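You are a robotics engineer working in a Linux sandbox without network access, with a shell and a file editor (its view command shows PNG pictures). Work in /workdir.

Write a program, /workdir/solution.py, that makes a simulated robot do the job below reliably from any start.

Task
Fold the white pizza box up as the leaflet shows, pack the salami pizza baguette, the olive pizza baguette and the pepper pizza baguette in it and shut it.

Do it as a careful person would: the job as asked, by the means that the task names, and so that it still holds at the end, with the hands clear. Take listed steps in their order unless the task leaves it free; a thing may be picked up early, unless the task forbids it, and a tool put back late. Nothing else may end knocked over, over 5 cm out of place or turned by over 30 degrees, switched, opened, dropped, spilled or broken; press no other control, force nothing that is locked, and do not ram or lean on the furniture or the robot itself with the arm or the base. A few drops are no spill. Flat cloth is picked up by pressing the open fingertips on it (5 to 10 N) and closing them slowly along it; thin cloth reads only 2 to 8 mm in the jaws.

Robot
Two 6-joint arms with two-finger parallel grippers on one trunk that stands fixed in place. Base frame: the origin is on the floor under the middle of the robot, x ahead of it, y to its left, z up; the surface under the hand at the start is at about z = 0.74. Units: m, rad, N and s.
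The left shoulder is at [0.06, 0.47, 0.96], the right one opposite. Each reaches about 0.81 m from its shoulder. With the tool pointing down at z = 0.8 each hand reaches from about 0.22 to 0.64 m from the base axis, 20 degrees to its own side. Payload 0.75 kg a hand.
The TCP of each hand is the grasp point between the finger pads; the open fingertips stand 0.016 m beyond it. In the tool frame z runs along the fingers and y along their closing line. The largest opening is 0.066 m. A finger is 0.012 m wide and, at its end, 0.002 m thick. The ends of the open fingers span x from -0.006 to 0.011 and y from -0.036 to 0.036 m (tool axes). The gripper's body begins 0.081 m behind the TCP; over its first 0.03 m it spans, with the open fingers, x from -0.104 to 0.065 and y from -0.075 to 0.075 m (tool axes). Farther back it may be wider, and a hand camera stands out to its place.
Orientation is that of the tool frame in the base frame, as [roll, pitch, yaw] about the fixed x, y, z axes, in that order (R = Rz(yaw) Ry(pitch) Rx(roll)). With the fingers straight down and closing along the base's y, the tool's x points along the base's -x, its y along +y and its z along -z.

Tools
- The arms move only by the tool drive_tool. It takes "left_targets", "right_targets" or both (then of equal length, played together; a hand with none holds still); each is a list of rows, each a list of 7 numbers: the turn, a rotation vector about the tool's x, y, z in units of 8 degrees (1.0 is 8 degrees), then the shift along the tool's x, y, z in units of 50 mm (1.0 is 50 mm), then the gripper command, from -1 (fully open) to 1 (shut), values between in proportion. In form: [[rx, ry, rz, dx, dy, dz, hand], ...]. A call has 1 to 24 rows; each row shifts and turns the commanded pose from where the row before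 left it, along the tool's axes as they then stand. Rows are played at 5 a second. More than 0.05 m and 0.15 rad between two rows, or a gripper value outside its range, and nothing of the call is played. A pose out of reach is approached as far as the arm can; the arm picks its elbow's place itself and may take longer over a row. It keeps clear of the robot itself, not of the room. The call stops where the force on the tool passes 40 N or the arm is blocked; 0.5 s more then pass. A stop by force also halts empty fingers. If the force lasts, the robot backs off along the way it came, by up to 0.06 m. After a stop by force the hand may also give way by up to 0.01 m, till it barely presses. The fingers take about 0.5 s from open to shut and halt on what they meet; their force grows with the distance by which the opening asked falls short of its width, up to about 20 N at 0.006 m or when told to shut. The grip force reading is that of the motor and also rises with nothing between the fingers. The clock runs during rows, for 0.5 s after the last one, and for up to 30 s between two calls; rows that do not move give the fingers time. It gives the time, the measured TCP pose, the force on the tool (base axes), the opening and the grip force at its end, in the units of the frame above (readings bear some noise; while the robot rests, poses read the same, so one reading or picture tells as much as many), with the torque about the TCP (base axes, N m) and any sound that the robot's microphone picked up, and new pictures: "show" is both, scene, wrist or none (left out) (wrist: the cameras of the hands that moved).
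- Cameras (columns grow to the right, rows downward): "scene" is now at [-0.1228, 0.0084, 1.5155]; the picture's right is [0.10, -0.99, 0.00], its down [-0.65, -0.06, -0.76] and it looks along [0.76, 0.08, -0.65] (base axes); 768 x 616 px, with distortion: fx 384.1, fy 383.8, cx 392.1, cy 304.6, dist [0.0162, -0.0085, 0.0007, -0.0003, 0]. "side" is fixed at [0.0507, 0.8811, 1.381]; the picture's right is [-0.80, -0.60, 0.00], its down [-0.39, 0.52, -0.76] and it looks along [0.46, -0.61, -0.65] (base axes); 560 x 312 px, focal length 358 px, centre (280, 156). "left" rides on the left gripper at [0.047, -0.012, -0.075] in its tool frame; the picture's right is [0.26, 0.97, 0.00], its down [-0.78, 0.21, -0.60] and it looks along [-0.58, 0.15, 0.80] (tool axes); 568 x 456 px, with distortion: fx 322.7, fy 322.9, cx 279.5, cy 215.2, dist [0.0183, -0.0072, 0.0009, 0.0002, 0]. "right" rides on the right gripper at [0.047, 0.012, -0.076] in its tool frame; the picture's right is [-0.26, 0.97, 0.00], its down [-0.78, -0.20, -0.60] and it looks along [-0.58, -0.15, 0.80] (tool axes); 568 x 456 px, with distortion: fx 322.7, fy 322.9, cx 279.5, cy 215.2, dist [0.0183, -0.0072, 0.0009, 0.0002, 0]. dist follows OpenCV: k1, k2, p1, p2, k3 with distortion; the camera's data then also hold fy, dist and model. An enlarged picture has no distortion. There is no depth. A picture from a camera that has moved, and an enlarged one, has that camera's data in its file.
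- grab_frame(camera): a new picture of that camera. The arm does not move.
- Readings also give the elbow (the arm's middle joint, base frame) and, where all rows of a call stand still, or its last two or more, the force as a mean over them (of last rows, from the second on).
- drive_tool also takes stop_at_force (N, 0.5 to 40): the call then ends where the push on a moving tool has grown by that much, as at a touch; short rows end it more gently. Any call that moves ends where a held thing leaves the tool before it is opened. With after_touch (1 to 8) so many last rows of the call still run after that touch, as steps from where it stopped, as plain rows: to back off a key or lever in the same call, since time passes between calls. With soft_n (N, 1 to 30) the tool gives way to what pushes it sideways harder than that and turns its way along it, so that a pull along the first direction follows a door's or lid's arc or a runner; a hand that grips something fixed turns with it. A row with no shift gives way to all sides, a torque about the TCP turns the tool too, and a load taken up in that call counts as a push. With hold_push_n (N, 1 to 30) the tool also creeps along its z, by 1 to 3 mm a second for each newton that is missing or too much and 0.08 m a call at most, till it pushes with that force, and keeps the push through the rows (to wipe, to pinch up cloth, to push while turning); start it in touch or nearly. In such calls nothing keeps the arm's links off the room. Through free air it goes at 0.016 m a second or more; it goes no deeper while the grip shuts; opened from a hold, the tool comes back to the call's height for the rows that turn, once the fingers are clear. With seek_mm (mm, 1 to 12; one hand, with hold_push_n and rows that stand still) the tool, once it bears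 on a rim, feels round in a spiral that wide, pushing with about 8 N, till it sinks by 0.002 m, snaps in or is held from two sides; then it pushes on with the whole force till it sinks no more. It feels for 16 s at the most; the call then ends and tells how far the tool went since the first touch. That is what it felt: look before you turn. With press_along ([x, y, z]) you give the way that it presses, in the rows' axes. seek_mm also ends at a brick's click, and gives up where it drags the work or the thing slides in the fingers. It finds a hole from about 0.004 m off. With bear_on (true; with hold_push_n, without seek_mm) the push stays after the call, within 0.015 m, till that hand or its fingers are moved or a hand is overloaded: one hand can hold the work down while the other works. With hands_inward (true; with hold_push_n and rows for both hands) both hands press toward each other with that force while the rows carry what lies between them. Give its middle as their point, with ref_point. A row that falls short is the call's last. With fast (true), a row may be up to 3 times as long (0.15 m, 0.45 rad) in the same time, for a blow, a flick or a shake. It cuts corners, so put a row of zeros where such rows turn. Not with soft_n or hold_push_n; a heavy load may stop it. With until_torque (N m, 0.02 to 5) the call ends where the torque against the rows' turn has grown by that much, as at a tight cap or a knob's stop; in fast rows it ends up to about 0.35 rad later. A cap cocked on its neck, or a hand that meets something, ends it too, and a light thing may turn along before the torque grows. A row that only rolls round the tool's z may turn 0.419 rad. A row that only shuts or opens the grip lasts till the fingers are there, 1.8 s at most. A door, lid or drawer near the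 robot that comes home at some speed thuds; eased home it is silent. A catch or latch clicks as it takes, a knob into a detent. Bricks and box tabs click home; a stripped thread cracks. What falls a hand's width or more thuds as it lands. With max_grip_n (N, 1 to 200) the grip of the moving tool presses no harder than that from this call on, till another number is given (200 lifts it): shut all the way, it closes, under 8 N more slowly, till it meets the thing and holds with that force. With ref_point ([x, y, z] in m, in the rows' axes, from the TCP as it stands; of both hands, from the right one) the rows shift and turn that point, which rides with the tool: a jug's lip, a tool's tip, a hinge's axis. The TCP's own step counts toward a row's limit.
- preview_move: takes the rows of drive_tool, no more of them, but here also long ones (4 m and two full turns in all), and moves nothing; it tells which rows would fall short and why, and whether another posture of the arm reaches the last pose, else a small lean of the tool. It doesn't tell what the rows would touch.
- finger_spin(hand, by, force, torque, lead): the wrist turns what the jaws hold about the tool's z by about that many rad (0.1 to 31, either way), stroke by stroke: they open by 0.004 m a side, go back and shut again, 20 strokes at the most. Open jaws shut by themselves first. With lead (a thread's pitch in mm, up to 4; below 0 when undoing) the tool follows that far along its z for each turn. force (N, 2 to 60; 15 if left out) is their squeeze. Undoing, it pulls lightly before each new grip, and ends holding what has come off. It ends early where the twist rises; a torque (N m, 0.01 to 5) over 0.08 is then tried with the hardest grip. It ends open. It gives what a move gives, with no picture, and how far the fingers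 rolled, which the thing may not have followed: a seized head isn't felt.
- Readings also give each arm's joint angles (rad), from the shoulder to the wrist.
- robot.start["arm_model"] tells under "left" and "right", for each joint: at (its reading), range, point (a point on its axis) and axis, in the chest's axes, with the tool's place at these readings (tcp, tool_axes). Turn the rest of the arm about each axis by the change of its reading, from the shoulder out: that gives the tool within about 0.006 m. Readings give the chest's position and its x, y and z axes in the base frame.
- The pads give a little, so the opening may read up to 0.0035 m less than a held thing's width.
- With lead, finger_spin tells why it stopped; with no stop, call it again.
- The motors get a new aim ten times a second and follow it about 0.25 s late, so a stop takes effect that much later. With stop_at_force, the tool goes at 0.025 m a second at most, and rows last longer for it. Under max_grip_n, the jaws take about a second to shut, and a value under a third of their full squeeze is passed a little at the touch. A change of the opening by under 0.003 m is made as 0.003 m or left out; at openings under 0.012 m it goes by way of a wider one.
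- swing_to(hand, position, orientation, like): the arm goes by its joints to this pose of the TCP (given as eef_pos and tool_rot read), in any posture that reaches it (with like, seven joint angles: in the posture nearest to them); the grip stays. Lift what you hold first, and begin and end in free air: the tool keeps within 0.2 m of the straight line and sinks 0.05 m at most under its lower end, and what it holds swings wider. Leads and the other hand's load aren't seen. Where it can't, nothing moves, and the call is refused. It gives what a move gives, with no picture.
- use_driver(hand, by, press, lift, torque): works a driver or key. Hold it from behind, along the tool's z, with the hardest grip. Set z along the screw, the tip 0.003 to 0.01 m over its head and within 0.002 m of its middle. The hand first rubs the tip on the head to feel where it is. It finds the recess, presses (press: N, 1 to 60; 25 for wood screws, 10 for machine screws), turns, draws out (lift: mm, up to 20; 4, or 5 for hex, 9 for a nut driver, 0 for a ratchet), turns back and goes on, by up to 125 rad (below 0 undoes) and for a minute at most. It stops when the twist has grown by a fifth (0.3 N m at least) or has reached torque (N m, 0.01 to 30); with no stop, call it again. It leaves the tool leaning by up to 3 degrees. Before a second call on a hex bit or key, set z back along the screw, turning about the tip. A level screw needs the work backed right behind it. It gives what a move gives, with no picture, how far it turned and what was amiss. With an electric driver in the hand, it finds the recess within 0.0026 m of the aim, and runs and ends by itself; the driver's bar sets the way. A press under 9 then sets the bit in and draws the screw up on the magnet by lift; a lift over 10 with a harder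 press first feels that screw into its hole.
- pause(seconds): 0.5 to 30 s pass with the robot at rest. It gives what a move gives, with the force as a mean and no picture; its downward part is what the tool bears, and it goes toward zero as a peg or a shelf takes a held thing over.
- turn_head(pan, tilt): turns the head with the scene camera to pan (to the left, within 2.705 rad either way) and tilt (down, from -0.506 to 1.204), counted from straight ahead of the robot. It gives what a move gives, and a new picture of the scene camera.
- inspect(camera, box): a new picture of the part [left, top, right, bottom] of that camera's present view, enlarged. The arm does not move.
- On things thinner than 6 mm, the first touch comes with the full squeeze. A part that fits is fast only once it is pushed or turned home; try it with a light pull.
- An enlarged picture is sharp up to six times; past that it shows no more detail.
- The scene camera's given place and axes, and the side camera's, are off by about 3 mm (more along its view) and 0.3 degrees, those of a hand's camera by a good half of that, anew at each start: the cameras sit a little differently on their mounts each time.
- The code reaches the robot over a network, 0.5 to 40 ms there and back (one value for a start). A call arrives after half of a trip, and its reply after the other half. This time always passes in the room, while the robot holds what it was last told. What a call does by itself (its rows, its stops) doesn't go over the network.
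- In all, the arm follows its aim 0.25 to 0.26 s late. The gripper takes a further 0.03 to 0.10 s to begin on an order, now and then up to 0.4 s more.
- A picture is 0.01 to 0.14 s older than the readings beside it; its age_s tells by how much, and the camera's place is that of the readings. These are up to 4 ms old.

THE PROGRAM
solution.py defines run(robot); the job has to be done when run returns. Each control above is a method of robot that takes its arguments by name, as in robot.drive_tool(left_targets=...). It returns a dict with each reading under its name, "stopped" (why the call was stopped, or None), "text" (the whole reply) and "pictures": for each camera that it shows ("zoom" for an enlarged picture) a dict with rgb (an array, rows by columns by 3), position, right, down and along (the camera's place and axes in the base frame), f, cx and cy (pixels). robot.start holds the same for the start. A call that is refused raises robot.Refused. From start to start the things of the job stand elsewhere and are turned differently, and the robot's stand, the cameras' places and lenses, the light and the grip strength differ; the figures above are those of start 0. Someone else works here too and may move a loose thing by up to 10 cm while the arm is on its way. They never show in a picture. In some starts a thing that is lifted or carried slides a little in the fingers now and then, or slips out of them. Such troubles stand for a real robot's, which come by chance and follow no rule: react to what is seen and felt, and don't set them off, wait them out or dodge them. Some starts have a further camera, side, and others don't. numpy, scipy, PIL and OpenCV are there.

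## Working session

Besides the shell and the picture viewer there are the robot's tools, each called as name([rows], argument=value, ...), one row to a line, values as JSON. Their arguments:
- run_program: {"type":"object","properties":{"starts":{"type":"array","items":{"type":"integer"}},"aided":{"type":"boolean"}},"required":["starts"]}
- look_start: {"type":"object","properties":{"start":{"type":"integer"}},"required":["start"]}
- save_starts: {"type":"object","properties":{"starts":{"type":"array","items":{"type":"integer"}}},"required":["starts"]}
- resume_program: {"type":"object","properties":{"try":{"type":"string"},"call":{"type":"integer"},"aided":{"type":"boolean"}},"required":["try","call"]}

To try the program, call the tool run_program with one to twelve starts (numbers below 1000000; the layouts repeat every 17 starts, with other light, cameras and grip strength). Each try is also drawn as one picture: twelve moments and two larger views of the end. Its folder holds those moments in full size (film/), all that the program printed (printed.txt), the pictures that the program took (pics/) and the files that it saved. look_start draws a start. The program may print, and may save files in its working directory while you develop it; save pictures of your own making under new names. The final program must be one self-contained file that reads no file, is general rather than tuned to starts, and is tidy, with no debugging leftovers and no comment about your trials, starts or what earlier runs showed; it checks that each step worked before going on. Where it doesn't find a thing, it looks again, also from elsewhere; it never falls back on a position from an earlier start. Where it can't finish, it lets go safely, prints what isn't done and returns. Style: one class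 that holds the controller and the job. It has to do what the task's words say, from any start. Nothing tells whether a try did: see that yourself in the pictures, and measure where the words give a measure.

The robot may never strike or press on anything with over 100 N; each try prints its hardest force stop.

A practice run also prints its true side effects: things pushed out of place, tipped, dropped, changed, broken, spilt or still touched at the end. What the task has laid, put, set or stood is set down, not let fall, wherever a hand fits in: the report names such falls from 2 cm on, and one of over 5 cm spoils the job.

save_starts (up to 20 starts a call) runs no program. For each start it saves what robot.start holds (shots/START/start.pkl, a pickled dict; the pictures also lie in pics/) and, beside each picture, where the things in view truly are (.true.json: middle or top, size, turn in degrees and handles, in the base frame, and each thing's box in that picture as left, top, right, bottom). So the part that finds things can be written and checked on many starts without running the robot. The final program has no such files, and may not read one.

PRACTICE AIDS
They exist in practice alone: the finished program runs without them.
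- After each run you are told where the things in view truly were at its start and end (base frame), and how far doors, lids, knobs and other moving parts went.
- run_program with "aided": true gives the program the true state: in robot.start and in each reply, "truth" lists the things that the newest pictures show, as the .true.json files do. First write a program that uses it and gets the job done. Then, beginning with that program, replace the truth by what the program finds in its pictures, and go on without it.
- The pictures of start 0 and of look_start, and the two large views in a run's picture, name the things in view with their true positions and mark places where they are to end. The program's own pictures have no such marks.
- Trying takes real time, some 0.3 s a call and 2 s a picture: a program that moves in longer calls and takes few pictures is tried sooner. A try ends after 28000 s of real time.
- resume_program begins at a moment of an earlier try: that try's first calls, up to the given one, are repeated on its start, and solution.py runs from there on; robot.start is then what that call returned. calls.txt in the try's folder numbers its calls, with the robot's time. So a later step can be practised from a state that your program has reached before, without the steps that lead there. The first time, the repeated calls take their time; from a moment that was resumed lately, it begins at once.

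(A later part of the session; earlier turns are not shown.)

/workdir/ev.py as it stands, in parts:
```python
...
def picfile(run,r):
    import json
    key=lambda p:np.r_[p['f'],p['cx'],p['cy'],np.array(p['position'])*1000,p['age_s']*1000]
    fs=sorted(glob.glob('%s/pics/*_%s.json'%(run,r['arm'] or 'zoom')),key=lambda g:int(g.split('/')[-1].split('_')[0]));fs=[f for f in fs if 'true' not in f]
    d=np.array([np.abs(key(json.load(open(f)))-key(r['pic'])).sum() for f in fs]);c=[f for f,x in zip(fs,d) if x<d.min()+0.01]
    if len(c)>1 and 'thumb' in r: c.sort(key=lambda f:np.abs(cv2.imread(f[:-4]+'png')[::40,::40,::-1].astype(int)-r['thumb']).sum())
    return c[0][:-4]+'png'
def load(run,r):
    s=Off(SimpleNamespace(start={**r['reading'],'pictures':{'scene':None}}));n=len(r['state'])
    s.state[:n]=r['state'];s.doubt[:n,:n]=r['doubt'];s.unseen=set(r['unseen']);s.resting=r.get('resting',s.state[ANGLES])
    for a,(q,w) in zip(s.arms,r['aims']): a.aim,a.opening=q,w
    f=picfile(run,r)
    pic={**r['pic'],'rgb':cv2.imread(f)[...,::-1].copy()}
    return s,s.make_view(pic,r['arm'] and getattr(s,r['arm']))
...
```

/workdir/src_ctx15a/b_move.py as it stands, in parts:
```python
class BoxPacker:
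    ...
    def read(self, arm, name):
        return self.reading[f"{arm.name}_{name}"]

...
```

```bash
cd /workdir; cat > grasps.py <<'E'
import re,glob,sys
for f in sorted(sum([glob.glob('runs/%s*/log.txt'%a) for a in sys.argv[1:]],[])):
    L=open(f).read().split('\n');kind='';out=[]
    for i,l in enumerate(L):
        m=re.search(r' pack (\w+)$',l)
        if m: kind=m[1]
        m=re.search(r'grasp_baguette (\w+) (\[.*\]) (\d+)',l)
        if m:
            rest=L[i+1:i+22];g=[k for k,x in enumerate(rest) if 'max_grip_n' in x and '/0 ' in x]
            if not g: continue
            a=rest[g[0]];nxt=[x for x in rest[g[0]+1:] if ' . ' in x and 'max_grip' not in x][0]
            z=re.search(r'at \[(.*?)\]',a)[1].split()[2];w=lambda x:re.search(r'w ([\d.]+)',x)[1]
            out.append('%s %s%s z%s F%s %s>%s'%(kind[0],m[1][0],m[3],z,re.search(r'F \[(.*?)\]',a)[1].split()[2],w(a),w(nxt)))
    if out: print(f[5:16],' | '.join(out))
E
python3 grasps.py 075 077
```

```text
075_start62 s l35 z8.2 F4. 49.7>49.7 | o l10 z4.6 F9. 48.3>44.2 | p l0 z3.4 F5. 44.8>42.6
075_start64 s l0 z2.9 F8. 48.2>47.9 | o l10 z4.8 F6. 45.2>44.2 | p l35 z11.7 F3. 42.6>42.6
075_start66 s l0 z5.2 F9. 48.0>47.8 | o l10 z6.5 F5. 44.8>44.4 | p l35 z9.3 F4. 44.0>43.8
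075_start67 s l35 z8.6 F4. 50.2>49.9 | o r26 z9.9 F3. 43.2>43.2
075_start68 s l0 z6.2 F9. 47.9>47.9 | o l10 z7.3 F5. 43.0>43.0 | p l35 z18.8 F4. 42.7>42.7
075_start69 s l0 z5. F8. 48.2>48.0 | o l10 z6.4 F4. 43.9>43.7 | p l35 z15.6 F4. 40.1>40.1
075_start71 s l35 z10.4 F6. 50.2>50.2 | o r26 z9.2 F3. 43.8>43.5 | p r26 z9. F6. 41.5>41.5
075_start72 s l10 z2.9 F6. 49.6>49.6 | o l26 z4.7 F5. 42.6>42.4 | p r26 z9.1 F2. 43.3>43.3
075_start73 s l26 z4.5 F3. 49.5>49.5 | o r18 z4.7 F5. 45.0>44.0 | o l0 z6. F5. 44.0>43.2 | p r18 z4.5 F4. 45.0>43.7
077_start74 s l0 z4. F10. 47.9>47.9 | o l10 z5.3 F9. 47.9>21.9 | o l10 z5.5 F6. 46.1>22.3 | o l10 z5.6 F9. 0.0>0.0 | o l10 z5.5 F4. 41.5>41.7 | p l26 z8.3 F4. 42.7>42.7
077_start75 s l0 z4.2 F8. 47.9>47.9 | o l0 z4.2 F6. 42.2>41.8 | p l26 z7.5 F6. 42.8>42.6
077_start76 s l0 z5.7 F9. 48.2>48.2 | o l10 z6.4 F8. 47.3>22.4 | o l10 z6.5 F10. 49.3>44.0 | p l26 z8.3 F6. 44.5>42.8
077_start77 s l26 z8.6 F5. 49.6>49.6 | o l10 z6.8 F10. 45.1>44.5 | p l0 z5.3 F9. 46.1>42.6
077_start78 s l26 z9.2 F4. 49.7>49.7 | o l10 z7.2 F10. 46.1>42.3 | p l0 z6.1 F6. 42.6>42.4
077_start79 s l26 z7.1 F4. 49.3>49.3 | o l10 z4.6 F6. 45.1>25.5 | o l18 z5.7 F8. 40.9>41.3 | p l0 z3.3 F11. 39.2>39.9
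077_start80 s r0 z4.3 F7. 47.7>47.7 | o r0 z3.7 F6. 43.2>42.6 | p r0 z2.4 F5. 42.9>40.5
077_start81 s l0 z3.4 F4. 48.4>48.4 | o l10 z4.4 F6. 45.5>43.8 | p l26 z9.4 F4. 43.2>43.2
077_start82 s r18 z7.1 F5. 49.6>49.6 | o r0 z3.8 F8. 40.4>39.6 | p r18 z6.4 F8. 44.0>43.6
077_start84 s l26 z7.3 F4. 49.5>49.5 | o r18 z7.5 F6. 41.4>41.7 | p r26 z8.7 F3. 43.2>43.2
077_start85 s l0 z5.8 F8. 47.8>48.5 | o l10 z6.7 F13. 49.5>29.4 | o l10 z6.7 F10. 45.8>41.5 | p l26 z8.4 F4. 43.6>43.4
```

```bash
cd /workdir; python3 - <<'E'
import pickle,numpy as np
from ev import picfile
from PIL import Image
run='runs/077_start74';fs=[]
for r in pickle.load(open(run+'/rec.pkl','rb')):
    if r['kind'] in('food','sight') and 490<r['n']<560:
        t=r['things'].get('olive pizza baguette');print(r['n'],r['kind'],t and (t['centre'],t['size'],t['yaw'],t['tilt']))
        if r['kind']=='sight':
            r.pop('thumb',None);fs.append(picfile(run,r))
print(fs)
ims=[Image.open(f).convert('RGB') for f in fs[:4]]
m=Image.new('RGB',(1136,912))
for k,i in enumerate(ims): m.paste(i,(568*(k%2),456*(k//2)))
m.save('/tmp/m.png')
E
sed -n '/^ 534 /,/^ 541 /p' runs/077_start74/log.txt | cut -c1-150
```

```text
496 food ([0.392, 0.0, 0.754], [0.15, 0.05, 0.02], -95.0, 0)
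499 sight ([0.392, 0.0, 0.754], [0.15, 0.05, 0.02], -95.0, 0)
514 food ([0.396, 0.002, 0.754], [0.15, 0.05, 0.02], -96.0, 0)
517 sight ([0.396, 0.002, 0.754], [0.15, 0.05, 0.02], -96.0, 0)
531 food ([0.405, 0.003, 0.754], [0.15, 0.05, 0.02], -98.0, 0)
534 sight ([0.405, 0.003, 0.754], [0.15, 0.05, 0.02], -98.0, 0)
551 food ([0.368, -0.016, 0.75], [0.15, 0.05, 0.02], -92.0, 0)
554 sight ([0.368, -0.016, 0.75], [0.15, 0.05, 0.02], -92.0, 0)
['runs/077_start74/pics/555_left.png', 'runs/077_start74/pics/573_left.png', 'runs/077_start74/pics/590_left.png', 'runs/077_start74/pics/610_left.png']
 534  1389    SIGHT moved [1. 3. 0.] -3
 535  1390      . l 5 at [  21.6 -218.    34.1] off [-0.3 -1.4 -1.1] 0.1° w 65.3/66 F [ 3. -4.  3.] 
 536  1391      . l 1 at [  22.3 -215.7   31.9] off [ 0.4  0.9 -3.3] 0.3° w 65.3/66 F [ 11. -15.  -3.] 
 537  1392      . l 1 at [  22.4 -215.6   31.9] off [ 0.5  1.  -3.3] 0.3° w 65.3/66 F [ 9. -9. -5.] 
 538  1392      . l 1 at [  22.2 -215.4   32.9] off [ 0.3  1.2 -2.3] 0.2° w 65.3/66 F [ 6. -6. -4.] 
 539  1394      . l 5 at [  23.6 -217.6   19.3] off [ 1.7 -1.  12.1] 0.8° w 65.5/66 F [ 2.  0. 14.] 
 540  1395      . l 3 at [  23.9 -218.5   16.1] off [ 2.  -1.9 15.9] 1.1° w 65.5/66 F [-1.  5. 18.] 
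 541  1402      . l 8 at [  20.1 -218.9    5.6] off [-1.8 -2.3  5.4] 0.6° w 0.0/0 F [-1.  0.  9.] max_grip_n
```

View /tmp/m.png

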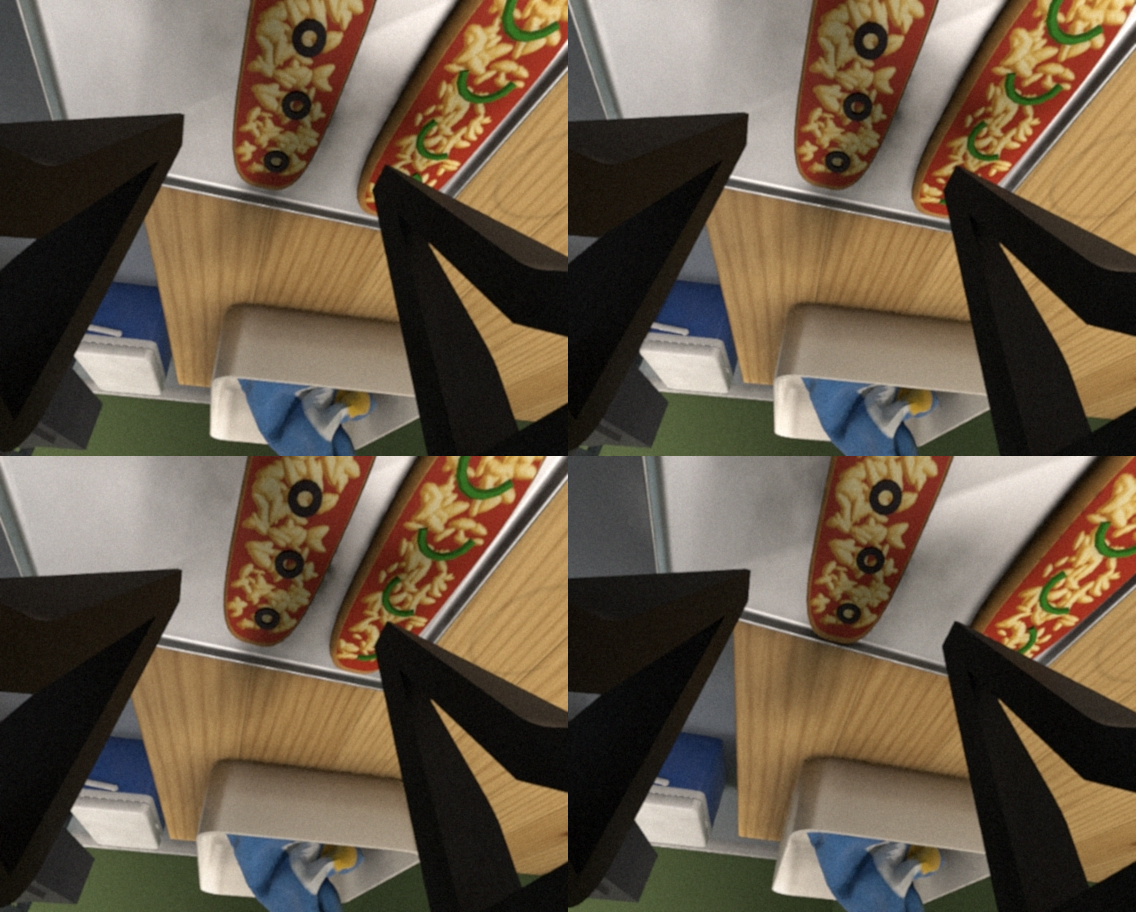

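```bash
cd /workdir && cat dev.json && cat src/e_pack.py
```

```text
{"until":15,"oracle":false,"misses":6,"film":[]}
    # ---- Packing ----

    def from_room(self, point, tool, opening):
        return self.to_box(point), self.box_frame()[1].T @ tool, opening

    def baguette_grip(self, arm, point, yaw, pitch):
        """The open jaws round a baguette's middle, leaning along it toward the shoulder."""
        along = Rz(yaw)[:, 0] * np.sign(Rz(yaw)[:, 0] @ (point - SHOULDER[arm.name]))
        tip = point + (0, 0, TRAY_FLOOR + 0.0025 + 0.004 * sind(pitch))
        return self.from_room(tip, Rz(heading(along)) @ Ry(-pitch) @ DOWN, OPEN)

    def slot_grip(self, arm, kind, pitch, box):
        turn = rotmat((0, 0, box[3]))
        slot = box[:3] + turn @ vec(SLOTS[kind], 0, 0.002)
        return (*self.baguette_grip(arm, slot, heading(turn[:, 1]), pitch)[:2], 0.0)

    def packing_way(self, kind, point, yaw, box, margins=(0.016, 0)):
        """The arm and the least pitch with which one grip takes a baguette to its slot, if any."""
        for margin, pitch, arm in product(margins, (0, 10, 18, 26), self.arms):
            shoulder = self.to_box(SHOULDER[arm.name])
            poses = self.baguette_grip(arm, point, yaw, pitch), self.slot_grip(arm, kind, pitch, box)
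            if all(self.reaches(arm, tip + margin * unit(tip - shoulder) + (0, 0, lift), tool)
                   for tip, tool, _ in poses for lift in (0, LIFT)):
                return arm, pitch
        return None

    def arrange(self, food):
        """Move the box, and the tray as little as will do, till each baguette can go to its slot."""
        room = self.tray[0][0] - self.edge - 0.06 if self.tray else 0
        shifts = product(np.linspace(0, -max(room, 0), 13), np.linspace(0, 0.14 * bool(self.tray), 15), [0])
        for margin, shift in product((0.016, 0.004), sorted(map(np.array, shifts), key=np.linalg.norm)):
            box = vec(max(0.378, self.edge + 0.075), self.free[0] + shift[1] + 0.124, self.state[BOX[2]], 0)
            if box[1] < min(self.free[1] - 0.3, 0.29) and all(
                    self.packing_way(kind, point + shift * self.on_tray(point), yaw, box, [margin])
                    for kind, (point, yaw) in food.items()):
                self.move_box(box[:2])
                if shift.any():
                    self.drag_tray(shift)
                return
        raise RuntimeError("a baguette is out of reach")

    def move_box(self, place):
        if self.stands_at(place, 0.008):
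            return
        if np.hypot(*(place - SHOULDER["right"][:2])) > 0.79:
            self.fetch_box(place)
        else:
            self.hold_box(place, 0.008)
            self.release_box()

    def on_tray(self, point):
        return bool(self.tray) and outside(((point - self.tray[0]) @ Rz(self.tray[1]))[:2], TRAY) < 0

    def drag_tray(self, shift):
        """Slide the tray by two fingertips that press on a free strip of its floor."""
        food = self.find_food()
        if not self.tray:
            raise RuntimeError("the tray can't be made out")
        middle, yaw = self.tray
        strips = [middle + Rz(yaw) @ vec(along, 0, 0) for along in np.arange(-0.07, 0, 0.002)]
        strip = max(strips[::-1], key=lambda p: min([0.04] + [
            outside(((p - point) @ Rz(turn))[:2], SAUCE) for point, turn in food.values()]))
        for pitch, arm in product((0, 8, 16, 24), self.arms[::-1]):
            poses = [self.from_room(strip + way + (0, 0, 0.012), Rz(yaw) @ Ry(-pitch) @ DOWN, 0.06)
                     for way in (0, shift)]
            if all(self.reaches(arm, *pose[:2]) for pose in poses):
                break
        hover = moved(poses[0], (0, 0, 0.07))
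        self.travel(arm, self.solve(arm, *hover[:2]), hover[2])
        view = self.hand_view(arm)
        for point, turn in food.values():
            if outside(((strip - point) @ Rz(turn))[:2], SAUCE) < 0.03:
                self.sight_baguette(view, point, turn)
        self.arrive(arm, moved(poses[0], (0, 0, 0.02)))
        self.follow(arm, poses[:1], stride=0.006)
        self.drag(arm, shift, 9)
        self.park(arm)
        self.find_food()
        self.tray_moved = self.tray_moved + (self.tray[0] - middle if self.tray else shift)

    def sight_baguette(self, view, point, yaw):
        """Place a baguette exactly by a hand's camera."""
        matches = self.outlines(view, view.sauce, SAUCE, point, 0.03, yaw + np.arange(-12, 13), SAUCE_HEIGHT, 0.001)
        if not matches or matches[0][0] < 0.2:
            raise RuntimeError("the baguette isn't where it was")
        return matches[0][1:]

    def descend(self, arm, pose):
        """Come straight down with empty fingers, and on by as much as the arm stays above the pose."""
        self.arrive(arm, moved(pose, (0, 0, 0.028)))
        self.follow(arm, [pose], stride=0.006)
        above = self.hand(arm, self.joints(arm))[0][2] - pose[0][2]
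        if above > 0.003:
            self.shift(arm, (0, 0, -min(above, 0.007)), stride=0.003)

    def grasp_baguette(self, arm, point, yaw, pitch):
        hover = moved(self.baguette_grip(arm, point, yaw, pitch), (0, 0, LIFT))
        self.travel(arm, self.solve(arm, *hover[:2]), OPEN)
        self.descend(arm, self.baguette_grip(arm, *self.sight_baguette(self.hand_view(arm), point, yaw), pitch))
        for _ in range(3):
            self.set_jaws(arm, [0] * 8, max_grip_n=4.5)
            if self.width(arm) < 0.052:
                break
            self.shift(arm, (0, 0, 0.002))
        self.shift(arm, (0, 0, LIFT), stride=0.012)
        self.check_load(arm)

    def check_load(self, arm):
        if not 0.036 < self.width(arm) < 0.054:
            raise RuntimeError("the baguette isn't in the hand")

    def make_room(self, arm, slot):
        """Open the jaws between the two baguettes in the box, so that the third one fits there."""
        self.approach(arm, moved(slot, (0, 0, LIFT)), moved(slot, (0, 0, LIFT)))
        self.descend(arm, slot)
        self.set_jaws(arm, [*steps(0, 0.063, 0.005), 0.063], max_grip_n=200)
        if self.width(arm) < 0.058:
            raise RuntimeError("the baguettes don't give way")
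        self.set_jaws(arm, [0.05] * 2)
        self.shift(arm, (0, 0, LIFT), stride=0.012)

    def pack(self, kind):
        """Take one baguette from the tray and set it down in its slot."""
        self.placed.discard(kind)
        self.look()
        food = self.find_food()
        wanted = {name: food[name] for name in SLOTS if name in food and name not in self.placed}
        if kind not in wanted:
            raise RuntimeError(f"the {kind} baguette is not to be seen")
        if not all(self.packing_way(name, *at, self.state[BOX]) for name, at in wanted.items()):
            self.arrange(wanted)
            wanted = self.find_food()
        way = kind in wanted and self.packing_way(kind, *wanted[kind], self.state[BOX])
        if not way:
            raise RuntimeError(f"the {kind} baguette is out of reach")
        arm, pitch = way
        slot = self.slot_grip(arm, kind, pitch, self.state[BOX])
        if len(self.placed) == 2 and np.abs(self.to_box(wanted[kind][0])[:2]).max() > 0.1:
            self.make_room(arm, slot)
        self.grasp_baguette(arm, *wanted[kind], pitch)
        for _ in range(2):
            self.follow(arm, [moved(slot, (0, 0, LIFT))], stride=0.015)
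            self.look()
        self.arrive(arm, moved(slot, (0, 0, 0.03)))
        self.check_load(arm)
        self.follow(arm, [slot], stride=0.005)
        self.set_jaws(arm, [0.058] * 4, max_grip_n=200)
        self.placed.add(kind)
        self.shift(arm, (0, 0, LIFT), stride=0.012)
        self.clear_view(arm, {})

    def is_packed(self, kind):
        """Whether the baguette was set down and food, not bare card, is seen in its slot."""
        if kind not in self.placed:
            return False
        view = self.zoom_on(self.card_points(), 0.05)
        spots = self.to_room([(SLOTS[kind], y, SAUCE_HEIGHT) for y in np.arange(-0.045, 0.045, 0.001)])
        return sample(view.card, project(view.picture, self.camera(view, self.state), spots)).mean() < 0.6

    # ---- Step 9: shutting ----

    def behind_lid(self, back, lid, out=0.09, off=0.005):
        """The left hand's shut fingers on the outside of the lid, this far out from its hinge."""
        point = self.on_panel("lid", vec(0, 0.1559 + out, -off), {"back wall": back, "lid": lid})[0]
        slope = back + lid
        tool = Rx(min(slope - 132, -22 - 0.6 * np.clip(slope - 135, 0, 25))) @ Ry(-15) @ DOWN
        return point, self.leaning(self.left, point, tool), 0.0

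    def push_lid(self, first, last, out):
        self.follow(self.left, [self.behind_lid(90, lid, out) for lid in steps(first, last, 3)])
        self.check_place(self.left, 0.011, "the lid catches")

    def lower_lid(self):
        """Push the lid over while the right hand holds the near wall, leaned out for the wing to enter."""
        left, right = self.arms
        self.attempt("fold the flap in", lambda: self.angle("flap") > 70, self.fold_flap)
        self.hold_box((self.edge + 0.125, np.clip(self.free[1] - 0.5, self.free[0] + 0.125, self.lid_place()[1])))
        back, lid = self.angle("back wall"), self.angle("lid")
        self.approach(left, self.behind_lid(back, lid, 0.15, 0.025), self.behind_lid(back, lid, 0.18, 0.055))
        self.follow(left, [self.behind_lid(back + (90 - back) * share, lid + (25 - lid) * share, 0.15 - 0.06 * share)
                           for share in steps(0, 1, 0.08)])
        point, tool, _ = self.hand(right)
        self.follow(right, [(point - (0.002, 0, 0), Ry(-5) @ tool, 0.0)] * 4, max_grip_n=10)
        self.push_lid(25, 38, 0.09)
        self.let_go(right, 0.024, 0.09)

    def shut_lid(self):
        """The left hand pushes the lid down; the right one backs the box and tucks the flap in."""
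        left, right = self.arms

        def at_front(y, z):
            return vec(-0.02, y, z), Rx(40) @ JAWS_X_FLIPPED, 0.0

        if self.lid_slope() < 128:
            self.lower_lid()
            self.follow(right, [at_front(-0.135, 0.08), at_front(-0.13, 0.04)])
            self.arrive(right, at_front(-0.114, 0.035))
        else:
            self.approach(right, at_front(-0.114, 0.035), at_front(-0.14, 0.06))
            self.approach(left, self.behind_lid(90, 38, 0.09, 0.015))
        for first, last in ((38, 45), (45, 51), (51, 57)):
            self.push_lid(first, last, 0.09)
        self.follow(left, [self.behind_lid(90, 57 + k, 0.09 + 0.008 * k) for k in range(1, 11)])
        self.follow(right, [at_front(-0.125, 0.04)])
        self.arrive(right, at_front(-0.125, 0.07))
        self.push_lid(67, 76, 0.17)
        self.follow(right, [at_front(-0.092, 0.07)], stride=0.005)
        self.push_lid(76, 84, 0.17)
        self.follow(right, [at_front(-0.125, 0.07), at_front(-0.125, 0.04)])
        self.follow(left, [self.behind_lid(90, lid, 0.17) for lid in steps(84, 93, 2)])
        self.expect(dict.fromkeys(carried_by("back wall"), 90))
        self.wait(10)
        self.shift(left, (0, 0, 0.06), stride=0.01)
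        self.shift(right, (0, -0.02, 0.06))
        self.park(right)
        self.wait(10)
        self.clear_view(left, {})

    def is_shut(self):
        return self.lid_slope() > 174 and self.angle("flap") > 45

    # ---- The job ----

    def survey(self):
        """Find the box and the table, and learn the arms' errors from views of the flat blank."""
        for arm in self.arms:
            self.park(arm)
        self.find_box()
        self.measure_table(self.zoom_on(self.card_points(), 0.2))
        self.find_food()
        views = {"left": [((-0.05, 0.26, 0.11), Rx(-45) @ Ry(-22) @ DOWN), ((0.06, 0.1, 0.09), Ry(-45) @ JAWS_X),
                          ((-0.08, 0.08, 0.08), Ry(40) @ JAWS_X), ((0, -0.08, 0.08), JAWS_X_FLIPPED)],
                 "right": [((-0.05, -0.2, 0.15), Rz(60) @ Ry(-38) @ DOWN),
                           ((-0.06, -0.12, 0.08), Rx(27) @ JAWS_X_FLIPPED)]}
        for arm in self.arms:
            for point, tool in views[arm.name]:
                q = self.solve(arm, vec(*point), self.leaning(arm, vec(*point), tool))
                if within(q, JOINT_EASE) and self.gaps(arm, [(q, OPEN)])[0] > 0.025:
                    self.travel(arm, q, OPEN)
                    self.look(arm)
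            self.park(arm)
        self.surveyed = True

    def withdraw(self, arm):
        """Set down a baguette if one is held, open the jaws and draw the hand back."""
        self.regain(arm)
        loaded = arm.opening == 0 and self.width(arm) > 0.03
        if loaded:
            drop = max(self.hand(arm)[0][2] - 0.007, 0)
            self.shift(arm, (0, 0, -drop), stride=0.004, stop_at_force=6, may_stop=True)
        opening = 0.06 if loaded else min(OPEN, self.width(arm) + 0.018)
        self.set_jaws(arm, [opening] * 3, max_grip_n=200, may_stop=True)
        self.follow(arm, [self.backed(arm, self.hand(arm), 0.07)], stride=0.012, may_stop=True)

    def back_off(self):
        """Let go of everything, park the arms and look at the box anew."""
        for arm in self.arms:
            if np.abs(arm.aim - PARKED).max() > 0.1:
                with suppress(RuntimeError):
                    self.withdraw(arm)
        self.unseen.update(HINGE)
        for arm in self.arms:
            self.park(arm)
        self.find_box()

    def attempt(self, aim, done, step):
        """Repeat a step until a look shows it done, backing off whenever it misses."""
        for _ in range(TRIES):
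            if done():
                return
            try:
                step()
            except RuntimeError as miss:
                print(f"Trying to {aim}: {miss}.")
                self.back_off()
        if not done():
            raise RuntimeError(f"could not {aim}")

    def plan(self):
        """What is to be done in order: its name, how to tell that it is done, and how to do it."""
        def stands(hinge, least):
            return lambda: self.angle(hinge) > least

        return [
            ("survey the table", lambda: self.surveyed, self.survey),
            ("raise the near side wall", stands("near side", 72), partial(self.raise_side, "near")),
            ("raise the far side wall", stands("far side", 77), partial(self.raise_side, "far")),
            ("set the near side wall upright", stands("near side", 77), partial(self.raise_side, "near")),
            ("fold the ears in", lambda: not self.open_ears(), self.fold_ears),
            ("lock the front wall", self.front_is_locked, self.lock_front),
            ("raise the lid", lambda: self.lid_slope() > 45, self.raise_lid),
            ("fold the near wing in", stands("near wing", 81.5), partial(self.fold_wing, "near")),
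            ("fold the far wing in", stands("far wing", 81.5), partial(self.fold_wing, "far")),
            ("fold the flap in", stands("flap", 74), self.fold_flap),
            ("let go of the box", lambda: not self.holds(self.right), self.release_box),
            *[(f"pack the {kind} baguette", partial(self.is_packed, kind), partial(self.pack, kind))
              for kind in SLOTS],
            ("put the tray back", lambda: np.linalg.norm(self.tray_moved) < 0.02,
             lambda: self.drag_tray(-self.tray_moved)),
            ("shut the lid", self.is_shut, self.shut_lid),
        ]

    def run(self):
        plan = self.plan()
        for number, step in enumerate(plan):
            try:
                self.attempt(*step)
            except RuntimeError as failure:
                print(f"Stopped: {failure}. Not done: {', '.join(aim for aim, *_ in plan[number:])}.")
                return
        print("The box is folded, packed and shut.")


def run(robot):
    BoxPacker(robot).run()
```

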